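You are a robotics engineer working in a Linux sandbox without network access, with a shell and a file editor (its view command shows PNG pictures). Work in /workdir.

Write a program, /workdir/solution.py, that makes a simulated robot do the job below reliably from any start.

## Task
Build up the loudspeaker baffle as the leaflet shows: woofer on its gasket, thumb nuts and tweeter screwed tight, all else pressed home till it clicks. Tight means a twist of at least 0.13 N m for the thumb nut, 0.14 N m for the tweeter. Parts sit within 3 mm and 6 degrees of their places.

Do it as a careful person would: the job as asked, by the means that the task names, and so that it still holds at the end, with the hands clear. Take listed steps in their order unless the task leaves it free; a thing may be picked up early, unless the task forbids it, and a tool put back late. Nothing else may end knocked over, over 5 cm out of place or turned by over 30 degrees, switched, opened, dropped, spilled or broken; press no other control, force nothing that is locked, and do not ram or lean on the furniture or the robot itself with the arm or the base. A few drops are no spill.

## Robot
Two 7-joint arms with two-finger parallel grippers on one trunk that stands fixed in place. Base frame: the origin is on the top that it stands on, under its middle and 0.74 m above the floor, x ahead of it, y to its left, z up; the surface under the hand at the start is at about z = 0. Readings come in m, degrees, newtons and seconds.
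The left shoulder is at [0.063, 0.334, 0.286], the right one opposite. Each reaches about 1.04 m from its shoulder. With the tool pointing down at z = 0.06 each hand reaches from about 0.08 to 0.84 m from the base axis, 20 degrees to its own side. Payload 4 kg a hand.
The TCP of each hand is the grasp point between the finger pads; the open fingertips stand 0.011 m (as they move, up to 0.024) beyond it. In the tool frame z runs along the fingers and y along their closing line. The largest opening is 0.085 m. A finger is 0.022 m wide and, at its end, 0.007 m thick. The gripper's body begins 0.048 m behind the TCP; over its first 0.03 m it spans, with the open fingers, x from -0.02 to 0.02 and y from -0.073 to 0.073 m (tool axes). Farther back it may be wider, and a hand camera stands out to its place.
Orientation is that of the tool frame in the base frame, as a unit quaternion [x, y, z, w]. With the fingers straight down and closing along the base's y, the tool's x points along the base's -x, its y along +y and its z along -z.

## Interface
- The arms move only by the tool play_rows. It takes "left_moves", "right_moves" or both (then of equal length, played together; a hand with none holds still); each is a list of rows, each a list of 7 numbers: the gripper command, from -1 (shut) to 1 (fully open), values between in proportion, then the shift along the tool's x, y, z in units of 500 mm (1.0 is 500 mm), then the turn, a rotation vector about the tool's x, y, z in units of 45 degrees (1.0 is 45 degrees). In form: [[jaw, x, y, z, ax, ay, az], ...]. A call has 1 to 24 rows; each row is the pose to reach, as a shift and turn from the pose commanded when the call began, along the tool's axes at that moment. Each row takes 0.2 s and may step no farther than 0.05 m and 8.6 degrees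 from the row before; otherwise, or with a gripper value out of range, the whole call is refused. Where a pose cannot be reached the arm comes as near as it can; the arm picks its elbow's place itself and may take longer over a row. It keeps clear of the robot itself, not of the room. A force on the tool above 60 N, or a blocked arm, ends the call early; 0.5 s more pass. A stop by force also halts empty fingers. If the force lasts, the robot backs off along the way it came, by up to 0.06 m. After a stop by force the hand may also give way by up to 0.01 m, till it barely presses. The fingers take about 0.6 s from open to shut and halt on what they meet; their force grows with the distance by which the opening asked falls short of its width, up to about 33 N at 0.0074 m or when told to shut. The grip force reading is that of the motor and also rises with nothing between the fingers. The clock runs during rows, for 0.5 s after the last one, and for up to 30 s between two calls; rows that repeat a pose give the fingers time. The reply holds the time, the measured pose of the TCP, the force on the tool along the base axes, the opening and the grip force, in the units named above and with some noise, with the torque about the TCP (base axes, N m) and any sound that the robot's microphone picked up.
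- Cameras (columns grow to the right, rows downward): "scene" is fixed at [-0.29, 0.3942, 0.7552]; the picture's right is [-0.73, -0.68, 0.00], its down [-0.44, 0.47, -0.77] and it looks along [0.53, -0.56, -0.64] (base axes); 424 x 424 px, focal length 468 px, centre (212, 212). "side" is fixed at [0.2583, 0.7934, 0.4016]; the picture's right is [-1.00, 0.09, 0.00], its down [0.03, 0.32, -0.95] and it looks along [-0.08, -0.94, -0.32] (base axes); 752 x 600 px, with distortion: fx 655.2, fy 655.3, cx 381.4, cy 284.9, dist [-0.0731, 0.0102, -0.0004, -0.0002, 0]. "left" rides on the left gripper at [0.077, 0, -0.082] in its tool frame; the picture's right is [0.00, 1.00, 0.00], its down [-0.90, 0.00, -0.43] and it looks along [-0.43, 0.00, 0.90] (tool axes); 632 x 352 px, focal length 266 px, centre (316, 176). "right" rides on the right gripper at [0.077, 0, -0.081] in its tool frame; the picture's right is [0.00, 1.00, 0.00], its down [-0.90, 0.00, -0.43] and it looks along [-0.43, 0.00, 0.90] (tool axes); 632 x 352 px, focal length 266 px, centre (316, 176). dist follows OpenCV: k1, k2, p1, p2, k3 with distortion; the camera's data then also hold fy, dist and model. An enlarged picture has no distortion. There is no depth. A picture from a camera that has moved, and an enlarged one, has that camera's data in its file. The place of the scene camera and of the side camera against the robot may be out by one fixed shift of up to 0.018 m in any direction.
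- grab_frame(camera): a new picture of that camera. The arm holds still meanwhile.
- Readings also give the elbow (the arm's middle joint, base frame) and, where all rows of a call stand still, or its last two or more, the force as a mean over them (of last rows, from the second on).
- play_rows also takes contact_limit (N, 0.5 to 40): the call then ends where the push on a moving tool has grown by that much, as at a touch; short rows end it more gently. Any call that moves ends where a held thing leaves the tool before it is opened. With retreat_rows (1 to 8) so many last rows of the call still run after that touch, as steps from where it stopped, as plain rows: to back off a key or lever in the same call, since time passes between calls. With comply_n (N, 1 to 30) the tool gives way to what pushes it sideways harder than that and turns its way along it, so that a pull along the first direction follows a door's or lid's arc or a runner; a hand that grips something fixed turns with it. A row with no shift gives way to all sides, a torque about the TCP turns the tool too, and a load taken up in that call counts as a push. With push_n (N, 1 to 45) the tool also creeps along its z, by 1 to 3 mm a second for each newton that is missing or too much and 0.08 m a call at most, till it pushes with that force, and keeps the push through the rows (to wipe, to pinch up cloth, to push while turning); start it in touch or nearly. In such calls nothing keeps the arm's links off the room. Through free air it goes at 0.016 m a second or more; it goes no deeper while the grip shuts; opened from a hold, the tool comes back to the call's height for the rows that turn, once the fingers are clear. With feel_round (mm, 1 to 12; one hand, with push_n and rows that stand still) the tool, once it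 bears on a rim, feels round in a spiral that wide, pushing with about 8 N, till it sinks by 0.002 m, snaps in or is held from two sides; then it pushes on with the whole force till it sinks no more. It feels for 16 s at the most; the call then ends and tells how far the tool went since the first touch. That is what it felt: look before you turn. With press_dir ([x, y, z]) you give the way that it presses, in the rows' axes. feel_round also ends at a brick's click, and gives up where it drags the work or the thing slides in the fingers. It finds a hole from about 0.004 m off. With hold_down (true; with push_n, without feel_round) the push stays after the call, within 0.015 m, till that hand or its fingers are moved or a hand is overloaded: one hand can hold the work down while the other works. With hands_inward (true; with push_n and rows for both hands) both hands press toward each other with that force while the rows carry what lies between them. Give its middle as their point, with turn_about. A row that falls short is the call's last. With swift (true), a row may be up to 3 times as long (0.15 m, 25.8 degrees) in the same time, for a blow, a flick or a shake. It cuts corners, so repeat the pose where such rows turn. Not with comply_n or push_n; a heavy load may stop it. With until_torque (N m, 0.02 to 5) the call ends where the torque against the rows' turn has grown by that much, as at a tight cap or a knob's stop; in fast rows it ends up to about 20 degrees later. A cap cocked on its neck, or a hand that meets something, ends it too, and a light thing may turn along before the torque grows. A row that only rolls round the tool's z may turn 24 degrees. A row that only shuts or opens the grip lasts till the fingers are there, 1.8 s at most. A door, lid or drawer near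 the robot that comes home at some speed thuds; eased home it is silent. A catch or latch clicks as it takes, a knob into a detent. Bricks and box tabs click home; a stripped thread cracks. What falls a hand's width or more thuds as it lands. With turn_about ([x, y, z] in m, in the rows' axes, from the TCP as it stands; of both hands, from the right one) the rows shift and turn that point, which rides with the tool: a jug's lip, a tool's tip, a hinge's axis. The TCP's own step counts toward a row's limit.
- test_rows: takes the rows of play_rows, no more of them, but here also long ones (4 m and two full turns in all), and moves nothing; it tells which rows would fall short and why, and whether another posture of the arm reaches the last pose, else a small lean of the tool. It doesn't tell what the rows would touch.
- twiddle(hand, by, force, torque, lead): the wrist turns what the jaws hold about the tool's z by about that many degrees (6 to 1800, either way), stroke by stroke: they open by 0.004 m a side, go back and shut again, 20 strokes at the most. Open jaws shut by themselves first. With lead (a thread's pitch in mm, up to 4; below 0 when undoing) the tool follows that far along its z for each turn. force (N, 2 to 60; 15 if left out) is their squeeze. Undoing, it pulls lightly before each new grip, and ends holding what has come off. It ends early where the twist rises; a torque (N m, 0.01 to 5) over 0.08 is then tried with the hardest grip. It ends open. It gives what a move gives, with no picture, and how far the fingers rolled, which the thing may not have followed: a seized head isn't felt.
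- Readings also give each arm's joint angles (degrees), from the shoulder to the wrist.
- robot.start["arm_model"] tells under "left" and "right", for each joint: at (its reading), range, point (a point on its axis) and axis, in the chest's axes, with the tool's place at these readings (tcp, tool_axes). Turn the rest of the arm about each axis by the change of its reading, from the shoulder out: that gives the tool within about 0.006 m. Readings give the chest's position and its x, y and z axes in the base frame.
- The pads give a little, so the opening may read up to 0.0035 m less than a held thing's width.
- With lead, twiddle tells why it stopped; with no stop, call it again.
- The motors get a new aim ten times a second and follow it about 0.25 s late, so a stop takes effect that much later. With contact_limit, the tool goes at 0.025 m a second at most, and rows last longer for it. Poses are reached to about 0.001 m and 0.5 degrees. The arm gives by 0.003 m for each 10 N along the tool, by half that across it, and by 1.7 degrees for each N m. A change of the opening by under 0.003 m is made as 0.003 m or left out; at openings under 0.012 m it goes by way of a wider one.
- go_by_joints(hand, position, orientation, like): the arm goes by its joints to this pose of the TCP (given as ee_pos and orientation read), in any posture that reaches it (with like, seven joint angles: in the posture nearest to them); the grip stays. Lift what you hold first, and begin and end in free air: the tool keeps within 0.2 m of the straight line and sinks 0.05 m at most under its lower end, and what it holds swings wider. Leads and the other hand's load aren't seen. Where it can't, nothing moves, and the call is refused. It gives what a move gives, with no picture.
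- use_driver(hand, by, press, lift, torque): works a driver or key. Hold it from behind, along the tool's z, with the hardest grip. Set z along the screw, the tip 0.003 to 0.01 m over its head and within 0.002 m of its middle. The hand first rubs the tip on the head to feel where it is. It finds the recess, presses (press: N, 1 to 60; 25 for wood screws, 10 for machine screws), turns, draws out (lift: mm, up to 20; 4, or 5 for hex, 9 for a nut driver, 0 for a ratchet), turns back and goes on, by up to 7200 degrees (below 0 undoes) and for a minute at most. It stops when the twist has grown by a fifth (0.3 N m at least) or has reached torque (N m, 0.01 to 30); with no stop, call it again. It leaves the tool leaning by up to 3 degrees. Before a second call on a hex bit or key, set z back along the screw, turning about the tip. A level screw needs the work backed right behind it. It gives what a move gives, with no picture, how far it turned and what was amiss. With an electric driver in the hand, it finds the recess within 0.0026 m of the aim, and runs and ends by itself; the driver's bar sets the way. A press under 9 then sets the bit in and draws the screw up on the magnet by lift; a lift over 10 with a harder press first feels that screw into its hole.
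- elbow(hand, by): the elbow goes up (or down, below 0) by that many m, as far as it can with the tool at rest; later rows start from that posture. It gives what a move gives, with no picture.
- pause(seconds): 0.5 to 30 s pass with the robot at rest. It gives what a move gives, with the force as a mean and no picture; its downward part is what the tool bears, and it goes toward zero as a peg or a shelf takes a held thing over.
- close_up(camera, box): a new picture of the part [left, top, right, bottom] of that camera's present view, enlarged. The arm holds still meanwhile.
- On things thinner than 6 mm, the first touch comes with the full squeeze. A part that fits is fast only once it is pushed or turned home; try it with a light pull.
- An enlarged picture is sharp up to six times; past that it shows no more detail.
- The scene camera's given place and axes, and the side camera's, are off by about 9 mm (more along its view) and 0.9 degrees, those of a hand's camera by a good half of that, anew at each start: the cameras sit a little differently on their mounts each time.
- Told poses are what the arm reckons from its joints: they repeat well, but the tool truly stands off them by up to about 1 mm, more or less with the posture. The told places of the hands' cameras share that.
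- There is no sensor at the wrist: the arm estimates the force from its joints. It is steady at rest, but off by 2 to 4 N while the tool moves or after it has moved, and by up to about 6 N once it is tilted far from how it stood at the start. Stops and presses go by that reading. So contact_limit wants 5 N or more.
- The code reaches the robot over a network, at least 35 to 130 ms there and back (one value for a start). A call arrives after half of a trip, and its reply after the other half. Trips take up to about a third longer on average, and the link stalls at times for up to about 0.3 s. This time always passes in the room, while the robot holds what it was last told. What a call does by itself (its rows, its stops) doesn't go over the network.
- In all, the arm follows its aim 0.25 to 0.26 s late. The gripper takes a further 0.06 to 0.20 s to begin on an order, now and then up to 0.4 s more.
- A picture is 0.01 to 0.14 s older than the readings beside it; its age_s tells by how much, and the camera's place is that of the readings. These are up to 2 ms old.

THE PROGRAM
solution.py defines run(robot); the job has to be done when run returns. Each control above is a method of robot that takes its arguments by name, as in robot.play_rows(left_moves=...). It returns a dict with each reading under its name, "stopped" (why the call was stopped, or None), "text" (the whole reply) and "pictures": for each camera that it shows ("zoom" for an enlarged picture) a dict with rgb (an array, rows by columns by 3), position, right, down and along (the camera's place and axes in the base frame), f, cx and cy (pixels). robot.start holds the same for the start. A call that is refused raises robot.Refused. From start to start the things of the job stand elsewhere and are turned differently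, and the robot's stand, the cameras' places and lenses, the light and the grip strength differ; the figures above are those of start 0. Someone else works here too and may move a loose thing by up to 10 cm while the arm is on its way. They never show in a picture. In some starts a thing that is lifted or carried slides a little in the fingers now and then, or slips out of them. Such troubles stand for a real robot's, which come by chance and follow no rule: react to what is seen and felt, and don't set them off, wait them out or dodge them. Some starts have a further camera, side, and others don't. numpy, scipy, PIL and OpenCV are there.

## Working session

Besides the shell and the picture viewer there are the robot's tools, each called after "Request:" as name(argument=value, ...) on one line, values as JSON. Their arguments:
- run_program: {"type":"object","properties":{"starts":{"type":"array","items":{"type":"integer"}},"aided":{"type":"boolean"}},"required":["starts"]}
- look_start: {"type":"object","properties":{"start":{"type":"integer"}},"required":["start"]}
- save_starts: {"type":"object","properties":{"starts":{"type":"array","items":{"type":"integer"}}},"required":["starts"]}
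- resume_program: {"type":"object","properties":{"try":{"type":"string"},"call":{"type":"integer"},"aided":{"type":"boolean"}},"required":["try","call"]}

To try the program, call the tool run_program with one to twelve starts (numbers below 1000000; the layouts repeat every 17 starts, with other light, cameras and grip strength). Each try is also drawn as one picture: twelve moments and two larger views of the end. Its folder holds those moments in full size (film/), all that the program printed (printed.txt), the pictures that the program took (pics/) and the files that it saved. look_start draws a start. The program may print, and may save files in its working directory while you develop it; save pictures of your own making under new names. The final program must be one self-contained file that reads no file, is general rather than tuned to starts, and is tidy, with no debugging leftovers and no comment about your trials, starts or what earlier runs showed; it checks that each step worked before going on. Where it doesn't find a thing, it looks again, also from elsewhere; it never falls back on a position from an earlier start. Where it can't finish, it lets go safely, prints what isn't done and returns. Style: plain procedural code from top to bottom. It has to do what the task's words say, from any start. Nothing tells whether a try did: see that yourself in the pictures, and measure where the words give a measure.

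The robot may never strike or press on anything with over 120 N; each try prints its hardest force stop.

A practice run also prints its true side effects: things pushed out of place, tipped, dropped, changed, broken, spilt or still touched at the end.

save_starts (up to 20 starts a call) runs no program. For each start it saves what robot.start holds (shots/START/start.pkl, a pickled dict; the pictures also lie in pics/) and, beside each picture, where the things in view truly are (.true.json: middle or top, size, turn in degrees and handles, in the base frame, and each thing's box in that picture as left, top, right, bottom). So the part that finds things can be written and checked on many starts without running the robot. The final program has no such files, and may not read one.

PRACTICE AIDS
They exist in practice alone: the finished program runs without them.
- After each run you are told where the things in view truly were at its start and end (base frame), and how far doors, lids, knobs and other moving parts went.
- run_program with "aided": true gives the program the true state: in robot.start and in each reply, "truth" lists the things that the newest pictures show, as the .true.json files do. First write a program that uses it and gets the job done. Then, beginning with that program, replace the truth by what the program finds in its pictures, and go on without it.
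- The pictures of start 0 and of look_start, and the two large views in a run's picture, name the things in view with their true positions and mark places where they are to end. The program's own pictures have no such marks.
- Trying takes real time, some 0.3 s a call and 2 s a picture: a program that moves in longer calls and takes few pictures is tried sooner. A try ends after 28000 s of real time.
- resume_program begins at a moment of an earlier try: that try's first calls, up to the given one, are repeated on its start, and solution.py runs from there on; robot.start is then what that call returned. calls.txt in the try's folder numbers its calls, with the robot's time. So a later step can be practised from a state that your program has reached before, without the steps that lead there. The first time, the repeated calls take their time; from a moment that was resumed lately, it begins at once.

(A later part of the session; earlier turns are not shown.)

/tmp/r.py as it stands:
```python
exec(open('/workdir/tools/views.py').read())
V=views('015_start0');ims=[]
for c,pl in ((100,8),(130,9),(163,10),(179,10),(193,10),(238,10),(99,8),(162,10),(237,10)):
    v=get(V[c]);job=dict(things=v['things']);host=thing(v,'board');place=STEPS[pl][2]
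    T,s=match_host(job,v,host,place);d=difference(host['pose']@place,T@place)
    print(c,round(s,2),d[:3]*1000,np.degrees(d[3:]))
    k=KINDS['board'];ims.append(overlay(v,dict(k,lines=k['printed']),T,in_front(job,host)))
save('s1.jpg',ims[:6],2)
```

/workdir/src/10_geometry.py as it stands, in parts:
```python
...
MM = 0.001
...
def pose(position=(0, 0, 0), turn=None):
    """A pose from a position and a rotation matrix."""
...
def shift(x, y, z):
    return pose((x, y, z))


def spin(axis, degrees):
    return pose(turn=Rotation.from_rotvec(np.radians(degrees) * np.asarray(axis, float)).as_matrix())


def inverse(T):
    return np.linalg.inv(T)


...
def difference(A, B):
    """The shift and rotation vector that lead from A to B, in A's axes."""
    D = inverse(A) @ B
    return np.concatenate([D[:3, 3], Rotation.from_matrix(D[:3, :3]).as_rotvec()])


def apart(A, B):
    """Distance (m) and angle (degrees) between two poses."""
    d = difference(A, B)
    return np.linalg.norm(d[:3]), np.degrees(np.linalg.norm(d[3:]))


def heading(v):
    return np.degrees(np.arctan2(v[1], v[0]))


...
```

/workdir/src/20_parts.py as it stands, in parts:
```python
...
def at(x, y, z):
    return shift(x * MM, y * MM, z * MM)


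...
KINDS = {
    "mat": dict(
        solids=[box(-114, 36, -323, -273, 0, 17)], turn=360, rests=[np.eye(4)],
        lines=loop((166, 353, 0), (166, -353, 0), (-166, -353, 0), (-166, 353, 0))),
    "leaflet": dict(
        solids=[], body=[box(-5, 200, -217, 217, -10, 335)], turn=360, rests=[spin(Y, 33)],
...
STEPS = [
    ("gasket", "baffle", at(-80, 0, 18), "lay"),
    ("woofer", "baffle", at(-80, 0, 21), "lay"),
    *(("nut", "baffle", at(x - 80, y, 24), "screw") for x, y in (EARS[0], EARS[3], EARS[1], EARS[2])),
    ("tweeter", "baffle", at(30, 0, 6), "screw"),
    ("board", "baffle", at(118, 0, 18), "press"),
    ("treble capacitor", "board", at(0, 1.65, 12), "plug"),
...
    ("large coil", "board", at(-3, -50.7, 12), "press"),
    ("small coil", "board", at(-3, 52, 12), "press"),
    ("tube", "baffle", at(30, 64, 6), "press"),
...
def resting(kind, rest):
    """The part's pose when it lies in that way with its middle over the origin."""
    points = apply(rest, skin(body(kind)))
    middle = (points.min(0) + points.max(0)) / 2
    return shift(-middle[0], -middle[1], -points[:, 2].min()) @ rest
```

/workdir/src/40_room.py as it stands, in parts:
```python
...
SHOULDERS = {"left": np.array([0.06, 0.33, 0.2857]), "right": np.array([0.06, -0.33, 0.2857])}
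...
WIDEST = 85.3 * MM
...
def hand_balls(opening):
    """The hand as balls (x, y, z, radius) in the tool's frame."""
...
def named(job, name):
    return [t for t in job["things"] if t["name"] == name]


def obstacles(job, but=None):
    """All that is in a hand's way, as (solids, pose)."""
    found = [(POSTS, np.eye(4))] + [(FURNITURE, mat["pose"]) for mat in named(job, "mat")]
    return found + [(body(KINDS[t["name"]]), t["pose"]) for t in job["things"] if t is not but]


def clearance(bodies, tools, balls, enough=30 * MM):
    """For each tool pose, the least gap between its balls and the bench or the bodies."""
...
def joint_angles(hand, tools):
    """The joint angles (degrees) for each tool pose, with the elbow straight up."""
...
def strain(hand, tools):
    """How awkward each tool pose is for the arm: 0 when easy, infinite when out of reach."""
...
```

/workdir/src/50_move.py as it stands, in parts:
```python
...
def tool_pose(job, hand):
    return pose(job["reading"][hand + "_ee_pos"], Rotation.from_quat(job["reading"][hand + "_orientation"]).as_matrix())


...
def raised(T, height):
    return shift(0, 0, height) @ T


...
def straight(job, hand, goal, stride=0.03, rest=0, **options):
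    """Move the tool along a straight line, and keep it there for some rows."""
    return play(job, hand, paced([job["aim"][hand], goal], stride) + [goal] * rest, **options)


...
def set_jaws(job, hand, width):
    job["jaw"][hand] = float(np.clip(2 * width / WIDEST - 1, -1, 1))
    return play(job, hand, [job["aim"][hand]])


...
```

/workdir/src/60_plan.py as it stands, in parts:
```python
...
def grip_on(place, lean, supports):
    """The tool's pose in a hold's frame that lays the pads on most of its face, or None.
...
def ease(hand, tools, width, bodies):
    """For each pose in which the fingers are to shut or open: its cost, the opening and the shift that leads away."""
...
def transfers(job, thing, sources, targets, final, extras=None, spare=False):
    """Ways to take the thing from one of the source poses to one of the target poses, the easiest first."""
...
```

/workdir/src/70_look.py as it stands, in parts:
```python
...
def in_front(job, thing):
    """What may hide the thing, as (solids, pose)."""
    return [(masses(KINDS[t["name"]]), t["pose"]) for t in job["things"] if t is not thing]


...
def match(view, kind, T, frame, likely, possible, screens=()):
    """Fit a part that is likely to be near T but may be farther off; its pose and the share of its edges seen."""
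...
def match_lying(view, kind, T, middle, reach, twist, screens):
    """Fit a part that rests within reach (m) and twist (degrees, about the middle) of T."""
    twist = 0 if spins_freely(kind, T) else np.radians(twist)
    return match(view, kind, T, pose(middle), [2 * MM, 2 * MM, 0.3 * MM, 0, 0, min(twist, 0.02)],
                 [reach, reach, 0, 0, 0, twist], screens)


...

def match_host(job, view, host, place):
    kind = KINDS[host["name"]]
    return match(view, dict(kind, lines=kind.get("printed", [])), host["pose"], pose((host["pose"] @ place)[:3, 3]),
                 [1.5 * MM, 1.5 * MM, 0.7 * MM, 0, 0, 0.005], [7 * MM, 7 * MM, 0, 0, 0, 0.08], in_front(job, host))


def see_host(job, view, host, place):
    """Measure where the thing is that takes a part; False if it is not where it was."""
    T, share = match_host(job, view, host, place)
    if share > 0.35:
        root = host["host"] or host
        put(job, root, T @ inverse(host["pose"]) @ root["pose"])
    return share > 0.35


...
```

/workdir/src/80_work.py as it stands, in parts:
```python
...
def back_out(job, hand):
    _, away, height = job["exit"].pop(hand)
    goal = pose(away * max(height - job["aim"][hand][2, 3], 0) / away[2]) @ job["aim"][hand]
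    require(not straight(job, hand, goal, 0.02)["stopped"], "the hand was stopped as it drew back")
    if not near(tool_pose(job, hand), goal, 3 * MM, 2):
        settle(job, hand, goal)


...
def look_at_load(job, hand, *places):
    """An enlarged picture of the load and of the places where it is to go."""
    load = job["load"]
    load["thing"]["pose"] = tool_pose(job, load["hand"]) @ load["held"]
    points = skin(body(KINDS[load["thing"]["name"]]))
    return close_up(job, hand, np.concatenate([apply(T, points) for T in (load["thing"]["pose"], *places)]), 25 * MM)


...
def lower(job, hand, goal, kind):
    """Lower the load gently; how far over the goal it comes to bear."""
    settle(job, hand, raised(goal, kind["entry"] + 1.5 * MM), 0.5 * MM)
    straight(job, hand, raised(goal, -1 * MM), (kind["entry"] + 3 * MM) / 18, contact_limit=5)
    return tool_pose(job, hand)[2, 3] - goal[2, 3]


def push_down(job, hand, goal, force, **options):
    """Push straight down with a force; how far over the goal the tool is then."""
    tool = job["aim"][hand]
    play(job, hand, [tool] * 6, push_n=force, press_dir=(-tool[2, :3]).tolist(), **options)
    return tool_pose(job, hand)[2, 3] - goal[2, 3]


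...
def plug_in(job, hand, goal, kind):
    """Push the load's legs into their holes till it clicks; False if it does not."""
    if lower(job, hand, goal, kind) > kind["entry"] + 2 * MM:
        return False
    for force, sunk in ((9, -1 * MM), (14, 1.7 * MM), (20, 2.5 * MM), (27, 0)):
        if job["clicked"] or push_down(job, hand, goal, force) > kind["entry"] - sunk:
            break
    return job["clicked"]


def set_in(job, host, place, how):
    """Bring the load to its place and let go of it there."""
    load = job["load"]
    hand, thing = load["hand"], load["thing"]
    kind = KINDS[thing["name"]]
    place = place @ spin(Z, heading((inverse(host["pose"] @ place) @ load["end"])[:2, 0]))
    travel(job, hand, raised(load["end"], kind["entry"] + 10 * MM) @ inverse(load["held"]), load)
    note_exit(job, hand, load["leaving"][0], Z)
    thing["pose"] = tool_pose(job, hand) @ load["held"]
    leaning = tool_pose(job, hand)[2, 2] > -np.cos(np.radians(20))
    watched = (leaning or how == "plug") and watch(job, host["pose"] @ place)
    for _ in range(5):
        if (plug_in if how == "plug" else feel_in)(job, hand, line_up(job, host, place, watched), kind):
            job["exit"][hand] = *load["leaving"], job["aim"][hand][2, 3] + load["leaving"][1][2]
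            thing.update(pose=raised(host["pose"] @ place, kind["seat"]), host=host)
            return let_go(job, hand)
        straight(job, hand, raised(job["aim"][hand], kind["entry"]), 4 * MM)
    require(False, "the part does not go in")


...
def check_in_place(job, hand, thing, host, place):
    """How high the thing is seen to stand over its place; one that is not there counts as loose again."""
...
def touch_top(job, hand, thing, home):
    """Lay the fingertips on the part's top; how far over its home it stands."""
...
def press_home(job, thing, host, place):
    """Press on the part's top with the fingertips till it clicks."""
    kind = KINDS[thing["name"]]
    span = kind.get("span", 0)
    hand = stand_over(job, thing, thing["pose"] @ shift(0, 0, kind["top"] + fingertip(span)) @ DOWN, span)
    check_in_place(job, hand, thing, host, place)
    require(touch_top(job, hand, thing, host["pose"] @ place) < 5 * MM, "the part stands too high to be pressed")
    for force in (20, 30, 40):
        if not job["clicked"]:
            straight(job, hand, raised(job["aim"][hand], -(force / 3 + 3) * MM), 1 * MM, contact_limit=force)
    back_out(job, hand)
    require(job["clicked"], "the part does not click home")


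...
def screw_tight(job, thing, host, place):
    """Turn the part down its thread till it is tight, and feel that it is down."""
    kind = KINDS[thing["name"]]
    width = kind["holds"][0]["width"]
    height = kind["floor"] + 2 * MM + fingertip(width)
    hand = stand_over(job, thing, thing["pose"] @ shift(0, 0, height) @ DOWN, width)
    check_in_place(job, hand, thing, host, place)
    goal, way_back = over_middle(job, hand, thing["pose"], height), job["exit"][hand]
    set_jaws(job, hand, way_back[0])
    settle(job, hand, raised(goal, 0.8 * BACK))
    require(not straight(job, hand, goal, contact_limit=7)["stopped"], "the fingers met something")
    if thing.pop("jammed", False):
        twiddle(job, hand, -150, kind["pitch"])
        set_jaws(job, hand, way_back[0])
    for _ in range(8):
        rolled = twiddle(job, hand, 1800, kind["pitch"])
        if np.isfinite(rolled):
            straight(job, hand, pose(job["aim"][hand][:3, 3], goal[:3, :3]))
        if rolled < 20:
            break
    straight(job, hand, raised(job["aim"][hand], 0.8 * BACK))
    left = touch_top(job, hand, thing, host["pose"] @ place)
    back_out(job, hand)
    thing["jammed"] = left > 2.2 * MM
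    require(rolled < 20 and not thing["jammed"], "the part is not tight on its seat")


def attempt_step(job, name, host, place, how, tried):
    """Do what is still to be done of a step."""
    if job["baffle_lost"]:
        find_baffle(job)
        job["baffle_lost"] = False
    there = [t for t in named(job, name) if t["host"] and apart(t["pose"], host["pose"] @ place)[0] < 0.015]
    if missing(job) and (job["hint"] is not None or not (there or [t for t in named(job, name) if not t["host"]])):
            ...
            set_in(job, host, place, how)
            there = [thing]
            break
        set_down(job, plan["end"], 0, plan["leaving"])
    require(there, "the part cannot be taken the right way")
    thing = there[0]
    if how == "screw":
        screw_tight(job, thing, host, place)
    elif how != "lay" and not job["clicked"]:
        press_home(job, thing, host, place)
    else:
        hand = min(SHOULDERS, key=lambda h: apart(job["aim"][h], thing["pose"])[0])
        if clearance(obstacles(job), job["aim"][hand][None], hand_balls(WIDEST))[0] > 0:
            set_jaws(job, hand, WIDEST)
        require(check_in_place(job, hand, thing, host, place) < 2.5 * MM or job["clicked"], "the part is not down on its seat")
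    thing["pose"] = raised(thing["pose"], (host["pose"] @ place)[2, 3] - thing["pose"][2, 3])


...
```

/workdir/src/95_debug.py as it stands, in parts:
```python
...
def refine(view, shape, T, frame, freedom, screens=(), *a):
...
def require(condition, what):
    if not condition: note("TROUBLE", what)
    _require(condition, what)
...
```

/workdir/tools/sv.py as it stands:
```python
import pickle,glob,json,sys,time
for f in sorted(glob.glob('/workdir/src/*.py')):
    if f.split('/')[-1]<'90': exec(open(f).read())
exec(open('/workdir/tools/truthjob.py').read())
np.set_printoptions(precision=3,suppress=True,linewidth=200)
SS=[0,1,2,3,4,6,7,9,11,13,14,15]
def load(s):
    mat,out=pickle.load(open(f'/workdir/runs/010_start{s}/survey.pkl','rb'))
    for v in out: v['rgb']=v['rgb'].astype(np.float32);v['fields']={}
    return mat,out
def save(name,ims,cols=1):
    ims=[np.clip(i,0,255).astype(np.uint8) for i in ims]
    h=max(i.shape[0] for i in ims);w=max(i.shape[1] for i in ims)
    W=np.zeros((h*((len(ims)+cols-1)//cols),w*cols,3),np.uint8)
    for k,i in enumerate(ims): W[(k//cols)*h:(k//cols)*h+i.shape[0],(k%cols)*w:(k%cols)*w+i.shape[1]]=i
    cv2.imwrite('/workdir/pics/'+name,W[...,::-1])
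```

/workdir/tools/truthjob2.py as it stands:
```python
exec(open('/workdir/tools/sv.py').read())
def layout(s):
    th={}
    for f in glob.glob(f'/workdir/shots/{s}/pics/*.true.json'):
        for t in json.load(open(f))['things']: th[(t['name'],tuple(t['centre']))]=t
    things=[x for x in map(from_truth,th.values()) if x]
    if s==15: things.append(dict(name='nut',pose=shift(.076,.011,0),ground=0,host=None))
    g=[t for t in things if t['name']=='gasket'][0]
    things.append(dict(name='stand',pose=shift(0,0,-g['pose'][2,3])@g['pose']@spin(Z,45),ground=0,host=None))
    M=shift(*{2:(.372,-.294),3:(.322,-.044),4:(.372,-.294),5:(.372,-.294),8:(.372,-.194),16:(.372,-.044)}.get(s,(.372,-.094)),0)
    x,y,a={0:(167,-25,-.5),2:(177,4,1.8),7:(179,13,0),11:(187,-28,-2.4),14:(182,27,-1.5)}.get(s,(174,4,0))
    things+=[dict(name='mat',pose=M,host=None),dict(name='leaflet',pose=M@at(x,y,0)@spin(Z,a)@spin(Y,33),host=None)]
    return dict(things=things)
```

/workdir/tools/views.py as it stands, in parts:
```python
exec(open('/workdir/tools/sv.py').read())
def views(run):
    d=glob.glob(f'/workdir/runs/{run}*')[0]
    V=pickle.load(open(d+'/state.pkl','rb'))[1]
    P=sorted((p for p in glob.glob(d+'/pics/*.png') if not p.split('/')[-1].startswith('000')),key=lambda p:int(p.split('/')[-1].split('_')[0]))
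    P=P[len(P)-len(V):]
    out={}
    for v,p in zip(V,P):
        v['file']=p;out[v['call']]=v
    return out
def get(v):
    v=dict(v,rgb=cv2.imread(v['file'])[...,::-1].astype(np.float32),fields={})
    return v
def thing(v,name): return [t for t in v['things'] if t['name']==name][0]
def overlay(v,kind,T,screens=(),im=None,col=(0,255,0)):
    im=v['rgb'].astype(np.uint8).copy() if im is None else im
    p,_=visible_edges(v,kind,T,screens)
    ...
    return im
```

View /workdir/pics/s1.jpg

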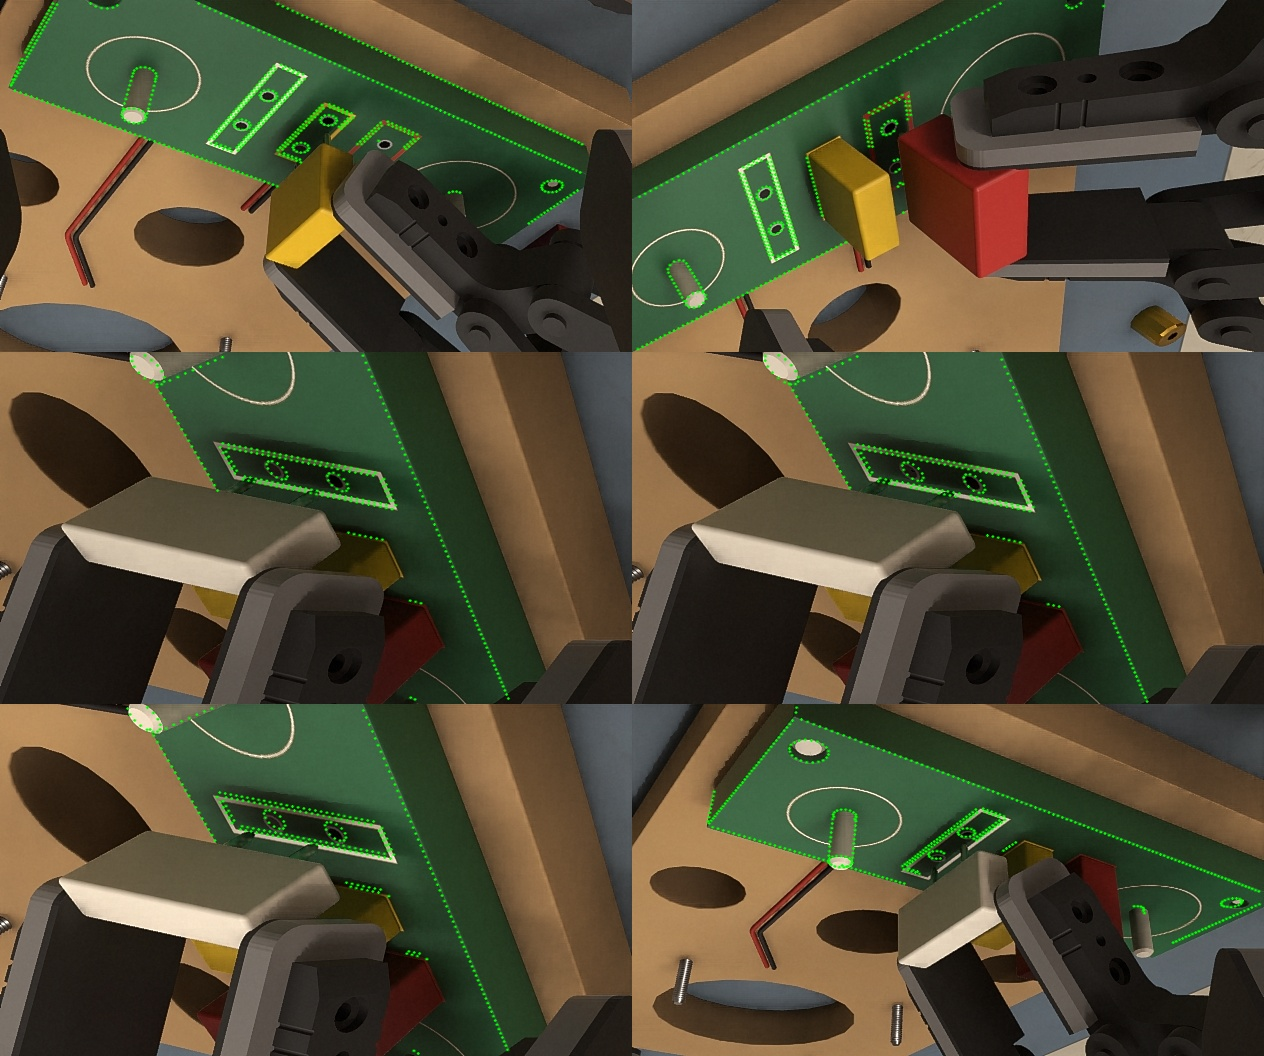

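```bash
cd /workdir; python - <<'EOF'
def sub(f, a, b, n=1):
    p='/workdir/src/'+f; s=open(p).read()
    assert s.count(a)>=1, (f,a)
    open(p,'w').write(s.replace(a,b,n))
s=open('/workdir/src/70_look.py').read()
i=s.index('def match_host(');j=s.index('def see_host(')
s=s[:i]+'''def match_host(job, view, host, place):
    """Fit the thing that takes a part, with all that is printed on it: roughly first, then closely."""
    kind, T = KINDS[host["name"]], host["pose"]
    for reach, twist in ((7 * MM, 0.08), (1.8 * MM, 0)):
        T, share = match(view, dict(kind, lines=kind.get("printed", [])), T, pose((T @ place)[:3, 3]),
                         [1.5 * MM, 1.5 * MM, 0.7 * MM, 0, 0, 0.005], [reach, reach, 0, 0, 0, twist], in_front(job, host))
    return T, share


'''+s[j:]
open('/workdir/src/70_look.py','w').write(s)
sub('80_work.py','''(load["thing"]["pose"], *places)]), 25 * MM)''','''(load["thing"]["pose"], *places)]), 28 * MM)''')
sub('80_work.py','''    """Push the load's legs into their holes till it clicks; False if it does not."""
    if lower(job, hand, goal, kind) > kind["entry"] + 2 * MM:
        return False
    for force, sunk in ((9, -1 * MM), (14, 1.7 * MM), (20, 2.5 * MM), (27, 0)):
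        if job["clicked"] or push_down(job, hand, goal, force) > kind["entry"] - sunk:
            break
    return job["clicked"]
''','''    """Push the load's legs into their holes till it clicks or goes no farther; False if they miss."""
    left = lower(job, hand, goal, kind)
    for force, highest in ((9, 10 * MM), (14, 9 * MM), (20, 6.3 * MM), (27, 5.5 * MM)):
        if left < highest and not job["clicked"]:
            left = push_down(job, hand, goal, force)
    return job["clicked"] or left < 3 * MM
''')
sub('80_work.py','''    require(touch_top(job, hand, thing, host["pose"] @ place) < 5 * MM, "the part stands too high to be pressed")
    for force in (20, 30, 40):
        if not job["clicked"]:
            straight(job, hand, raised(job["aim"][hand], -(force / 3 + 3) * MM), 1 * MM, contact_limit=force)
    back_out(job, hand)
    require(job["clicked"], "the part does not click home")
''','''    left = touch_top(job, hand, thing, host["pose"] @ place)
    require(left < 6.5 * MM, "the part stands too high to be pressed")
    ground = tool_pose(job, hand)[2, 3] - left
    for force in (20, 30, 40):
        straight(job, hand, raised(job["aim"][hand], -(force / 3 + 3) * MM), 1 * MM, contact_limit=force)
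        left = tool_pose(job, hand)[2, 3] - ground
        if job["clicked"]:
            break
    back_out(job, hand)
    thing["presses"] = thing.get("presses", 0) + 1
    require(job["clicked"] or (thing["presses"] > 1 and left < 1.5 * MM), "the part does not click home")
''')
sub('80_work.py','''    elif how != "lay" and not job["clicked"]:
        press_home(job, thing, host, place)
    else:
        hand = min(SHOULDERS, key=lambda h: apart(job["aim"][h], thing["pose"])[0])
        if clearance(obstacles(job), job["aim"][hand][None], hand_balls(WIDEST))[0] > 0:
            set_jaws(job, hand, WIDEST)
        require(check_in_place(job, hand, thing, host, place) < 2.5 * MM or job["clicked"], "the part is not down on its seat")
''','''    elif how == "lay":
        hand = min(SHOULDERS, key=lambda h: apart(job["aim"][h], thing["pose"])[0])
        set_jaws(job, hand, WIDEST)
        require(check_in_place(job, hand, thing, host, place) < 2.5 * MM, "the part is not down on its seat")
    else:
        press_home(job, thing, host, place)
''')
sub('80_work.py','''        straight(job, hand, raised(job["aim"][hand], kind["entry"]), 4 * MM)
''','''        straight(job, hand, raised(job["aim"][hand], 10 * MM), 4 * MM)
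''')
EOF
python /tmp/r.py
```

```text
100 0.97 [-1.108  1.967  1.461] [ 0.    0.   -0.87]
130 0.94 [-1.784  1.464  0.306] [ 0.     0.    -0.557]
163 0.83 [-1.47   1.545  0.148] [ 0.    0.   -1.08]
179 0.84 [-1.745  1.655  0.33 ] [ 0.     0.    -1.066]
193 0.83 [-1.364  1.476  0.155] [ 0.    0.   -1.05]
238 0.64 [-2.699  0.925  0.215] [ 0.     0.    -1.235]
99 0.98 [ 0.235 -0.001  0.306] [ 0.    0.   -0.02]
162 0.97 [0.07  0.125 0.196] [ 0.     0.    -0.003]
237 0.78 [-0.291  0.052 -0.177] [ 0.     0.    -0.048]
```

```bash
cd /workdir; cat > /tmp/r2.py <<'EOF'
exec(open('/workdir/tools/views.py').read())
V=views('015_start0');ims=[]
for c,pl in ((238,10),(237,10),(235,10),(234,10)):
    v=get(V[c]);job=dict(things=v['things']);host=thing(v,'board');place=STEPS[pl][2]
    T,s=match_host(job,v,host,place);k=KINDS['board'];K=dict(k,lines=k['printed'])
    ims.append(overlay(v,K,T,in_front(job,host)))
    for fr in ([1.5*MM]*3+[.01]*3,[3*MM]*3+[.01]*3):
        T2,s2=refine(v,K,T,pose((T@place)[:3,3]),fr,in_front(job,host));d=difference(host['pose']@place,T2@place)
        print(c,round(s,2),round(s2,2),d[:3]*1000,np.degrees(d[3:]))
    ims.append(overlay(v,K,T2,in_front(job,host)))
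save('s1.jpg',ims[:4],2)
EOF
python /tmp/r2.py
```

```text
238 0.64 0.76 [-2.277  1.116  0.479] [ 0.19   0.588 -0.97 ]
238 0.64 0.96 [-0.64   1.559  1.959] [-0.159  0.044 -0.848]
237 0.78 0.81 [-0.29  -0.06  -0.198] [-0.045 -0.034 -0.071]
237 0.78 0.8 [-0.289 -0.061 -0.201] [-0.053 -0.028 -0.072]
235 0.93 0.93 [-0.866 -3.822  1.79 ] [-0.186  0.037 -0.906]
235 0.93 0.93 [-0.835 -3.81   1.813] [-0.181  0.025 -0.909]
234 0.55 0.54 [ 4.046  1.065 -0.584] [-0.015 -0.003  2.72 ]
234 0.55 0.55 [ 4.047  1.058 -0.586] [-0.018 -0.003  2.719]
```

View /workdir/pics/s1.jpg

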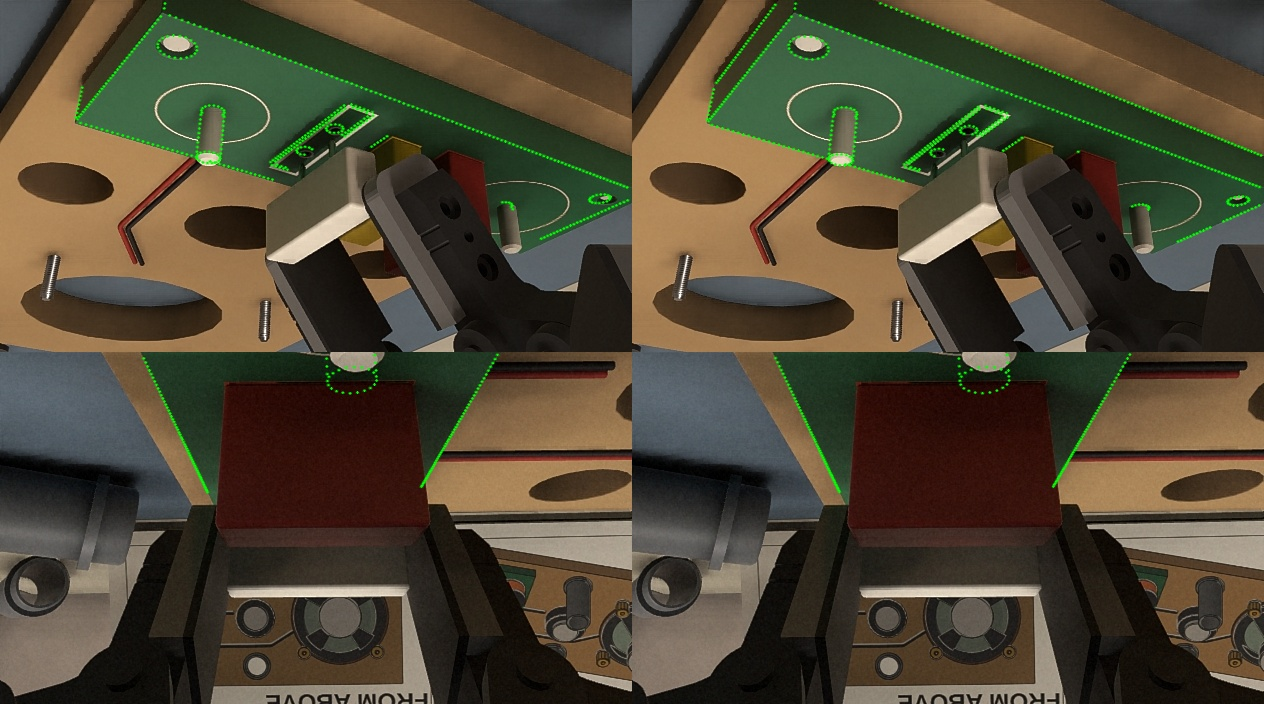

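```bash
cd /workdir; python - <<'EOF'
def sub(f, a, b, n=1):
    p='/workdir/src/'+f; s=open(p).read()
    assert s.count(a)>=1, (f,a)
    open(p,'w').write(s.replace(a,b,n))
sub('70_look.py','def match_host(job, view, host, place):','def match_host(job, view, host, place, likely):')
sub('70_look.py','''pose((T @ place)[:3, 3]),
                         [1.5 * MM, 1.5 * MM, 0.7 * MM, 0, 0, 0.005], [reach''','''pose((T @ place)[:3, 3]),
                         likely, [reach''')
sub('70_look.py','''    T, share = match_host(job, view, host, place)
    if share''','''    T, share = match_host(job, view, host, place, [1.5 * MM, 1.5 * MM, 0.7 * MM, 0, 0, 0.005])
    if share''')
sub('70_look.py','''    T, share = match_host(job, view, host, place)
    view''','''    T, share = match_host(job, view, host, place, [3 * MM, 3 * MM, 3 * MM, 0.004, 0.004, 0.01])
    view''')
sub('20_parts.py','''    ("bass capacitor", "board", at(0, -17.5, 12), "plug"),
    ("resistor", "board", at(0, 20.8, 12), "plug"),
''','''    ("resistor", "board", at(0, 20.8, 12), "plug"),
    ("bass capacitor", "board", at(0, -17.5, 12), "plug"),
''')
EOF
sed -i 's/T,s=match_host(job,v,host,place);d=/T,s=match_host(job,v,host,place,[3*MM]*3+[.004,.004,.01]);d=/' /tmp/r.py; python /tmp/r.py
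cat > /tmp/p.py <<'EOF'
exec(open('/workdir/tools/truthjob2.py').read())
job=layout(4)
for name,host,place,how in STEPS:
    th=[t for t in job['things'] if t['name']==name and not t['host']][0];goal=named(job,host)[0]['pose']@place
    if name=='resistor':break
    th['pose']=goal;th['host']=1
print(goal,named(job,'leaflet')[0]['pose'])
kind=KINDS[name];pl=kind['holds'][0]
for turn in (0,180):
  for lean in (-60,-55,-45,-35,-30,30,35,45,55,60):
    G=goal@spin(Z,turn)
    g,c=grip_on(pl,lean,[(G@pl['frame'],G[2,3])]);T=G@pl['frame']@g
    cl=[round(1000*clearance([b],T[None],hand_balls(0.048))[0]) for b in obstacles(job,th)]
    k=int(np.argmin(cl));nm=(['posts','furn']+[t['name'] for t in job['things'] if t is not th])[k]
    print(turn,lean,'dir',T[:3,2].round(2),'cam',T[:3,0].round(2),[round(strain(h,T[None])[0],1) for h in SHOULDERS],cl[k],nm,joint_angles('right',T[None]).round(),joint_angles('left',T[None]).round())
EOF
python /tmp/p.py
```

```text
100 0.98 [-0.859  2.047  1.693] [ 0.04  -0.029 -0.975]
130 0.96 [-0.92   1.578  0.676] [ 0.056  0.021 -0.665]
163 0.88 [-1.214  2.12   0.773] [-0.066  0.005 -1.195]
179 0.84 [-1.329  2.256  1.034] [-0.134  0.007 -0.979]
193 0.88 [-1.16   1.948  0.704] [-0.099  0.024 -1.043]
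238 0.96 [-1.084  1.598  2.139] [-0.166 -0.015 -0.786]
99 0.97 [ 0.234 -0.005  0.32 ] [ 0.012  0.003 -0.024]
162 0.97 [0.063 0.122 0.209] [ 0.008  0.001 -0.006]
237 0.82 [-0.321  0.592 -0.178] [-0.026  0.001 -0.057]
[[-0.035  0.999  0.     0.448]
 [-0.999 -0.035  0.    -0.422]
 [ 0.     0.     1.     0.03 ]
 [ 0.     0.     0.     1.   ]] [[ 0.839  0.     0.545  0.546]
 [ 0.     1.     0.    -0.29 ]
 [-0.545  0.     0.839  0.   ]
 [ 0.     0.     0.     1.   ]]
0 -60 dir [ 0.87 -0.03 -0.5 ] cam [-0.5   0.02 -0.87] [np.float64(inf), np.float64(inf)] -2 baffle [[ -37.   81.    0.  162.   33. -114. -146.]] [[82. 96.  0.  0. 61. 78. 90.]]
0 -55 dir [ 0.82 -0.03 -0.57] cam [-0.57  0.02 -0.82] [np.float64(inf), np.float64(inf)] 1 board [[ -34.   71.    0.  161.   26. -102. -155.]] [[81. 94.  0.  0. 55. 78. 93.]]
0 -45 dir [ 0.71 -0.02 -0.71] cam [-0.71  0.02 -0.71] [np.float64(inf), np.float64(inf)] 1 board [[ -27.   51.    0.  157.   19.  -70. -168.]] [[78. 91.  0.  0. 44. 79. 99.]]
0 -35 dir [ 0.57 -0.02 -0.82] cam [-0.82  0.03 -0.57] [np.float64(inf), np.float64(inf)] 1 board [[ -23.   37.    0.  149.   18.  -41. -177.]] [[ 75.  88.   0.   0.  34.  82. 105.]]
0 -30 dir [ 0.5  -0.02 -0.87] cam [-0.87  0.03 -0.5 ] [np.float64(inf), np.float64(inf)] 1 board [[-21.  33.   0. 144.  20. -28. 178.]] [[ 73.  87.   0.   0.  28.  83. 108.]]
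0 30 dir [-0.5   0.02 -0.87] cam [-0.87  0.03  0.5 ] [np.float64(inf), np.float64(inf)] 1 board [[ -10.   52.    0.   83.    4.   75. -174.]] [[ 54.  88.   0.   0. -25. 110. 123.]]
0 35 dir [-0.57  0.02 -0.82] cam [-0.82  0.03  0.57] [np.float64(inf), np.float64(inf)] 1 board [[ -10.   56.    0.   77.    4.   82. -174.]] [[ 53.  89.   0.   0. -29. 112. 123.]]
0 45 dir [-0.71  0.02 -0.71] cam [-0.71  0.02  0.71] [np.float64(inf), np.float64(inf)] -19 leaflet [[  -9.   64.    0.   65.    5.   96. -174.]] [[ 51.  91.   0.   0. -37. 117. 122.]]
0 55 dir [-0.82  0.03 -0.57] cam [-0.57  0.02  0.82] [np.float64(inf), np.float64(inf)] -73 leaflet [[  -9.   73.    0.   52.    6.  110. -174.]] [[ 49.  93.   0.   0. -45. 121. 120.]]
0 60 dir [-0.87  0.03 -0.5 ] cam [-0.5   0.02  0.87] [np.float64(inf), np.float64(inf)] -100 leaflet [[  -9.   77.    0.   45.    6.  117. -174.]] [[ 49.  94.   0.   0. -49. 124. 119.]]
180 -60 dir [-0.87  0.03 -0.5 ] cam [ 0.5  -0.02 -0.87] [np.float64(inf), np.float64(inf)] -100 leaflet [[ -9.  77.   0.  45.   6. 117.   6.]] [[ 49.  94.   0.   0. -49. 124. -61.]]
180 -55 dir [-0.82  0.03 -0.57] cam [ 0.57 -0.02 -0.82] [np.float64(inf), np.float64(1.3)] -73 leaflet [[ -9.  73.   0.  52.   6. 110.   6.]] [[ 49.  93.   0.   0. -45. 121. -60.]]
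180 -45 dir [-0.71  0.02 -0.71] cam [ 0.71 -0.02 -0.71] [np.float64(inf), np.float64(0.0)] -24 leaflet [[-9. 64.  0. 65.  5. 96.  6.]] [[ 51.  91.   0.   0. -37. 117. -58.]]
180 -35 dir [-0.57  0.02 -0.82] cam [ 0.82 -0.03 -0.57] [np.float64(inf), np.float64(0.0)] -7 leaflet [[-10.  56.   0.  77.   4.  82.   6.]] [[ 53.  89.   0.   0. -29. 112. -57.]]
180 -30 dir [-0.5   0.02 -0.87] cam [ 0.87 -0.03 -0.5 ] [np.float64(inf), np.float64(0.0)] 1 board [[-10.  52.   0.  83.   4.  75.   6.]] [[ 54.  88.   0.   0. -25. 110. -57.]]
180 30 dir [ 0.5  -0.02 -0.87] cam [ 0.87 -0.03  0.5 ] [np.float64(inf), np.float64(inf)] 1 board [[-21.  33.   0. 144.  20. -28.  -2.]] [[ 73.  87.   0.   0.  28.  83. -72.]]
180 35 dir [ 0.57 -0.02 -0.82] cam [ 0.82 -0.03  0.57] [np.float64(inf), np.float64(inf)] 1 board [[-23.  37.   0. 149.  18. -41.   3.]] [[ 75.  88.   0.   0.  34.  82. -75.]]
180 45 dir [ 0.71 -0.02 -0.71] cam [ 0.71 -0.02  0.71] [np.float64(inf), np.float64(inf)] 1 board [[-27.  51.   0. 157.  19. -70.  12.]] [[ 78.  91.   0.   0.  44.  79. -81.]]
180 55 dir [ 0.82 -0.03 -0.57] cam [ 0.57 -0.02  0.82] [np.float64(inf), np.float64(inf)] 1 board [[ -34.   71.    0.  161.   26. -102.   25.]] [[ 81.  94.   0.   0.  55.  78. -87.]]
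180 60 dir [ 0.87 -0.03 -0.5 ] cam [ 0.5  -0.02  0.87] [np.float64(inf), np.float64(inf)] 1 board [[ -37.   81.    0.  162.   33. -114.   34.]] [[ 82.  96.   0.   0.  61.  78. -90.]]
```

```bash
cd /workdir; python - <<'EOF'
import pickle
s=pickle.load(open('shots/4/start.pkl','rb'))
for h in ('left','right'):
    m=s['arm_model'][h]
    print(h,[j['range'] for j in (m['joints'] if 'joints' in m else m) if isinstance(j,dict)] or m)
EOF
cat > /tmp/p2.py <<'EOF'
exec(open('/workdir/tools/sv.py').read())
for s in SS:
    mat,out=load(s)
    likely = mat @ at(174, 4, 0) @ KINDS["leaflet"]["rests"][0]
    best=None
    for v in out[:4]:
        T, share = match_lying(v, KINDS["leaflet"], likely, likely[:3, 3], 0.05, 5, [])
        if best is None or share>best[1]: best=(T,share)
    T,share=best
    print(s,round(share,2),(inverse(mat)@T)[:3,3]*1000,round(heading((inverse(mat)@T)[:3,1])-90,1),mat[:2,3])
EOF
python /tmp/p2.py
```

```text
left {'at': [41.9, 49.67, 4.13, 31.02, -3.2, 99.38, 140.26], 'range': [[-175.0, 175.0], [-126.0, 126.0], [-175.0, 175.0], [2.0, 145.0], [-175.0, 175.0], [-117.0, 117.0], [-175.0, 175.0]], 'point': [[0.06, 0.33, -0.1283], [0.0636, 0.334, 0.0], [0.1872, 0.2316, 0.1362], [0.3026, 0.1196, 0.272], [0.4566, -0.0168, 0.3056], [0.5369, -0.0838, 0.3229], [0.5368, -0.0839, 0.1554]], 'axis': [[0.0, 0.0, -1.0], [0.6678, 0.7443, 0.0], [0.5674, -0.5091, 0.6472], [0.6314, 0.7735, 0.0549], [0.7586, -0.6308, 0.1629], [0.6394, 0.7689, -0.0002], [-0.0001, -0.0002, -1.0]], 'slides': [False, False, False, False, False, False, False], 'tcp': [0.5368, -0.0839, 0.0134], 'tool_axes': [[-1.0, 0.0, 0.0001], [0.0, 1.0, -0.0002], [-0.0001, -0.0002, -1.0]]}
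right {'at': [-4.98, 5.23, 30.12, 93.74, -2.61, 81.72, -144.63], 'range': [[-175.0, 175.0], [-126.0, 126.0], [-175.0, 175.0], [2.0, 145.0], [-175.0, 175.0], [-117.0, 117.0], [-175.0, 175.0]], 'point': [[0.06, -0.33, -0.1283], [0.0595, -0.3354, 0.0], [0.0781, -0.3434, 0.2095], [0.1009, -0.3398, 0.4188], [0.2727, -0.454, 0.3885], [0.3583, -0.5146, 0.3733], [0.3583, -0.5145, 0.2058]], 'axis': [[0.0, 0.0, 1.0], [0.0867, 0.9962, 0.0], [-0.0908, 0.0079, -0.9958], [0.5729, 0.8183, -0.0458], [-0.8069, 0.5729, 0.1437], [0.5789, 0.8154, -0.0006], [0.0002, 0.0006, 1.0]], 'slides': [False, False, False, False, False, False, False], 'tcp': [0.3583, -0.5146, 0.0638], 'tool_axes': [[-1.0, 0.0001, 0.0002], [0.0001, 1.0, -0.0006], [-0.0002, -0.0006, -1.0]]}
0 0.92 [165.002 -26.061  -0.001] -0.5 [ 0.372 -0.09 ]
1 0.81 [174.955   4.249   0.002] 0.1 [ 0.372 -0.09 ]
2 0.91 [179.72   -6.998   0.002] 1.7 [ 0.372 -0.29 ]
3 0.9 [174.681   4.219   0.001] 0.2 [ 0.322 -0.04 ]
4 0.89 [127.083  -1.032   0.002] -0.1 [ 0.422 -0.29 ]
6 0.75 [174.099   4.251  -0.003] 0.1 [ 0.372 -0.09 ]
7 0.83 [175.072   4.688  -0.   ] -0.1 [ 0.372 -0.09 ]
9 0.96 [172.91    4.329   0.001] 0.2 [ 0.372 -0.09 ]
11 0.81 [179.821 -32.526  -0.001] -1.8 [ 0.372 -0.09 ]
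13 0.94 [174.481   4.214   0.003] 0.2 [ 0.372 -0.09 ]
14 0.86 [173.687  26.551   0.004] 0.8 [ 0.372 -0.09 ]
15 0.83 [175.074   4.025  -0.001] -0.1 [ 0.372 -0.09 ]
```

```bash
cd /workdir; sed -i 's/x,y,a={0:(167,-25,-.5),2:(177,4,1.8),/x,y,a={0:(165,-22,-.5),4:(177,3,0),2:(180,-3,1.8),/' tools/truthjob2.py; cat > /tmp/p.py <<'EOF'
exec(open('/workdir/tools/truthjob2.py').read())
for s in (4,2,5,8):
  out=[]
  for dx in (-30,-20,-10,-5,0,5,10,20):
    job=layout(s);b=named(job,'baffle')[0];b['pose']=shift(dx*MM,0,0)@b['pose'];r=[]
    for name,host,place,how in STEPS[:11]:
        th=[t for t in job['things'] if t['name']==name and not t['host']][0];goal=named(job,host)[0]['pose']@place
        if how=='plug':
            k=KINDS[name];stops=[pose((0.25,-0.2+(0.1 if s==8 else 0),0))@spin(Z,y)@resting(k,k['rests'][0]) for y in range(0,360,30)]
            j2=dict(job,things=[t for t in job['things'] if t['host'] or t['name'] in('baffle','mat','leaflet')])
            P=transfers(j2,dict(th,ground=0),stops,[goal],True)
            r.append('%s%.0f'%(P[0]['hand'][0],P[0]['cost']) if P else '-')
        th['pose']=goal;th['host']=1
    out.append('%d:%s'%(dx,','.join(r)))
  print(s,b['pose'][:2,3],out)
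EOF
python /tmp/p.py
```

```text
4 [ 0.451 -0.303] ['-30:r8,r8,r8', '-20:r8,r8,r8', '-10:r8,r8,r8', '-5:r8,-,r8', '0:r8,-,r8', '5:r8,-,r8', '10:r8,-,r8', '20:-,-,r8']
2 [ 0.392 -0.29 ] ['-30:-,-,-', '-20:-,-,-', '-10:r13,-,-', '-5:r9,r12,r10', '0:r8,r9,r8', '5:r8,r8,r8', '10:r8,r8,r8', '20:r8,r8,r8']
5 [ 0.392 -0.29 ] ['-30:-,-,-', '-20:-,-,-', '-10:r13,-,-', '-5:r9,r12,r10', '0:r8,r9,r8', '5:r8,r8,r8', '10:r8,r8,r8', '20:r8,r8,r8']
8 [ 0.392 -0.19 ] ['-30:-,l8,-', '-20:l8,l8,r9', '-10:l8,l8,r9', '-5:l8,l8,l8', '0:l8,l8,l7', '5:l8,l8,l7', '10:l8,l8,l7', '20:l7,l8,l7']
```

```bash
cd /workdir; cat > /tmp/p.py <<'EOF'
exec(open('/workdir/tools/truthjob2.py').read())
for dx in (0,-20):
  job=layout(2);b=named(job,'baffle')[0];b['pose']=shift(dx*MM,0,0)@b['pose']
  for name,host,place,how in STEPS:
    th=[t for t in job['things'] if t['name']==name and not t['host']][0];goal=named(job,host)[0]['pose']@place
    if name=='resistor':break
    th['pose']=goal;th['host']=1
  print(goal[:3,3])
  kind=KINDS[name];pl=kind['holds'][0]
  for turn in (0,180):
    for lean in (-45,-35,-30,30,35,45):
      G=goal@spin(Z,turn)
      g,c=grip_on(pl,lean,[(G@pl['frame'],G[2,3])]);T=G@pl['frame']@g
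      cl=[round(1000*clearance([b],T[None],hand_balls(0.048))[0]) for b in obstacles(job,th)]
      nm=(['posts','furn']+[t['name'] for t in job['things'] if t is not th])
      print(turn,lean,'dir',T[:3,2].round(2),'cam',T[:3,0].round(2),[float(round(strain(h,T[None])[0],1)) for h in SHOULDERS],[(n[:5],c) for n,c in zip(nm,cl) if c<5],joint_angles('right',T[None]).round(),joint_angles('left',T[None]).round(),ease('right',T[None],.04,obstacles(job,th))[0])
EOF
python /tmp/p.py
```

```text
[ 0.393 -0.408  0.03 ]
0 -45 dir [ 0.71  0.   -0.71] cam [-0.71  0.   -0.71] [inf, inf] [('board', 1)] [[ -36.   65.    0.  168.   25.  -91. -152.]] [[82. 91.  0.  0. 45. 84. 95.]] [inf]
0 -35 dir [ 0.57  0.   -0.82] cam [-0.82  0.   -0.57] [inf, inf] [('board', 1)] [[ -28.   41.    0.  159.   19.  -53. -169.]] [[ 79.  88.   0.   0.  34.  85. 100.]] [inf]
0 -30 dir [ 0.5   0.   -0.87] cam [-0.87  0.   -0.5 ] [inf, inf] [('board', 1)] [[ -24.   34.    0.  154.   20.  -38. -174.]] [[ 77.  87.   0.   0.  29.  86. 103.]] [inf]
0 30 dir [-0.5   0.   -0.87] cam [-0.87  0.    0.5 ] [inf, inf] [('board', 1)] [[  -9.   47.    0.   96.    5.   67. -174.]] [[ 56.  88.   0.   0. -26. 108. 119.]] [inf]
0 35 dir [-0.57  0.   -0.82] cam [-0.82  0.    0.57] [inf, inf] [('board', 1)] [[  -9.   51.    0.   91.    5.   74. -174.]] [[ 55.  89.   0.   0. -30. 110. 119.]] [inf]
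0 45 dir [-0.71  0.   -0.71] cam [-0.71  0.    0.71] [inf, inf] [('board', 1)] [[  -8.   58.    0.   81.    6.   86. -175.]] [[ 53.  91.   0.   0. -38. 115. 119.]] [inf]
180 -45 dir [-0.71  0.   -0.71] cam [ 0.71 -0.   -0.71] [inf, 0.0] [('board', 1)] [[-8. 58.  0. 81.  6. 86.  5.]] [[ 53.  91.   0.   0. -38. 115. -61.]] [0.263]
180 -35 dir [-0.57  0.   -0.82] cam [ 0.82 -0.   -0.57] [inf, 0.0] [('board', 1)] [[-9. 51.  0. 91.  5. 74.  6.]] [[ 55.  89.   0.   0. -30. 110. -61.]] [0.219]
180 -30 dir [-0.5   0.   -0.87] cam [ 0.87 -0.   -0.5 ] [inf, 0.0] [('board', 1)] [[-9. 47.  0. 96.  5. 67.  6.]] [[ 56.  88.   0.   0. -26. 108. -61.]] [0.229]
180 30 dir [ 0.5  -0.   -0.87] cam [ 0.87 -0.    0.5 ] [inf, inf] [('board', 1)] [[-24.  34.   0. 154.  20. -38.   6.]] [[ 77.  87.   0.   0.  29.  86. -77.]] [inf]
180 35 dir [ 0.57 -0.   -0.82] cam [ 0.82 -0.    0.57] [inf, inf] [('board', 1)] [[-28.  41.   0. 159.  19. -53.  11.]] [[ 79.  88.   0.   0.  34.  85. -80.]] [inf]
180 45 dir [ 0.71 -0.   -0.71] cam [ 0.71 -0.    0.71] [inf, inf] [('board', 1)] [[-36.  65.   0. 168.  25. -91.  28.]] [[ 82.  91.   0.   0.  45.  84. -85.]] [inf]
[ 0.373 -0.408  0.03 ]
0 -45 dir [ 0.71  0.   -0.71] cam [-0.71  0.   -0.71] [inf, inf] [('posts', -1), ('board', 1)] [[ -42.   76.    0.  172.   29. -103. -140.]] [[83. 91.  0.  0. 45. 85. 94.]] [inf]
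0 -35 dir [ 0.57  0.   -0.82] cam [-0.82  0.   -0.57] [inf, inf] [('board', 1)] [[ -31.   44.    0.  163.   20.  -59. -165.]] [[80. 88.  0.  0. 35. 86. 99.]] [inf]
0 -30 dir [ 0.5   0.   -0.87] cam [-0.87  0.   -0.5 ] [inf, inf] [('board', 1)] [[ -27.   35.    0.  158.   20.  -42. -171.]] [[ 78.  87.   0.   0.  29.  87. 102.]] [inf]
0 30 dir [-0.5   0.   -0.87] cam [-0.87  0.    0.5 ] [inf, inf] [('board', 1)] [[  -9.   45.    0.  100.    5.   65. -174.]] [[ 57.  88.   0.   0. -26. 108. 118.]] [inf]
0 35 dir [-0.57  0.   -0.82] cam [-0.82  0.    0.57] [inf, inf] [('board', 1)] [[  -9.   49.    0.   95.    5.   71. -174.]] [[ 56.  89.   0.   0. -30. 110. 118.]] [inf]
0 45 dir [-0.71  0.   -0.71] cam [-0.71  0.    0.71] [inf, inf] [('board', 1)] [[  -8.   56.    0.   85.    6.   83. -175.]] [[ 54.  91.   0.   0. -39. 114. 118.]] [inf]
180 -45 dir [-0.71  0.   -0.71] cam [ 0.71 -0.   -0.71] [inf, 0.0] [('board', 1)] [[-8. 56.  0. 85.  6. 83.  5.]] [[ 54.  91.   0.   0. -39. 114. -62.]] [0.263]
180 -35 dir [-0.57  0.   -0.82] cam [ 0.82 -0.   -0.57] [inf, 0.0] [('board', 1)] [[-9. 49.  0. 95.  5. 71.  6.]] [[ 56.  89.   0.   0. -30. 110. -62.]] [0.219]
180 -30 dir [-0.5   0.   -0.87] cam [ 0.87 -0.   -0.5 ] [inf, 0.0] [('board', 1)] [[ -9.  45.   0. 100.   5.  65.   6.]] [[ 57.  88.   0.   0. -26. 108. -62.]] [0.229]
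180 30 dir [ 0.5  -0.   -0.87] cam [ 0.87 -0.    0.5 ] [inf, inf] [('board', 1)] [[-27.  35.   0. 158.  20. -42.   9.]] [[ 78.  87.   0.   0.  29.  87. -78.]] [inf]
180 35 dir [ 0.57 -0.   -0.82] cam [ 0.82 -0.    0.57] [inf, inf] [('board', 1)] [[-31.  44.   0. 163.  20. -59.  15.]] [[ 80.  88.   0.   0.  35.  86. -81.]] [inf]
180 45 dir [ 0.71 -0.   -0.71] cam [ 0.71 -0.    0.71] [inf, inf] [('posts', -1), ('board', 1)] [[ -42.   76.    0.  172.   29. -103.   40.]] [[ 83.  91.   0.   0.  45.  85. -86.]] [inf]
```

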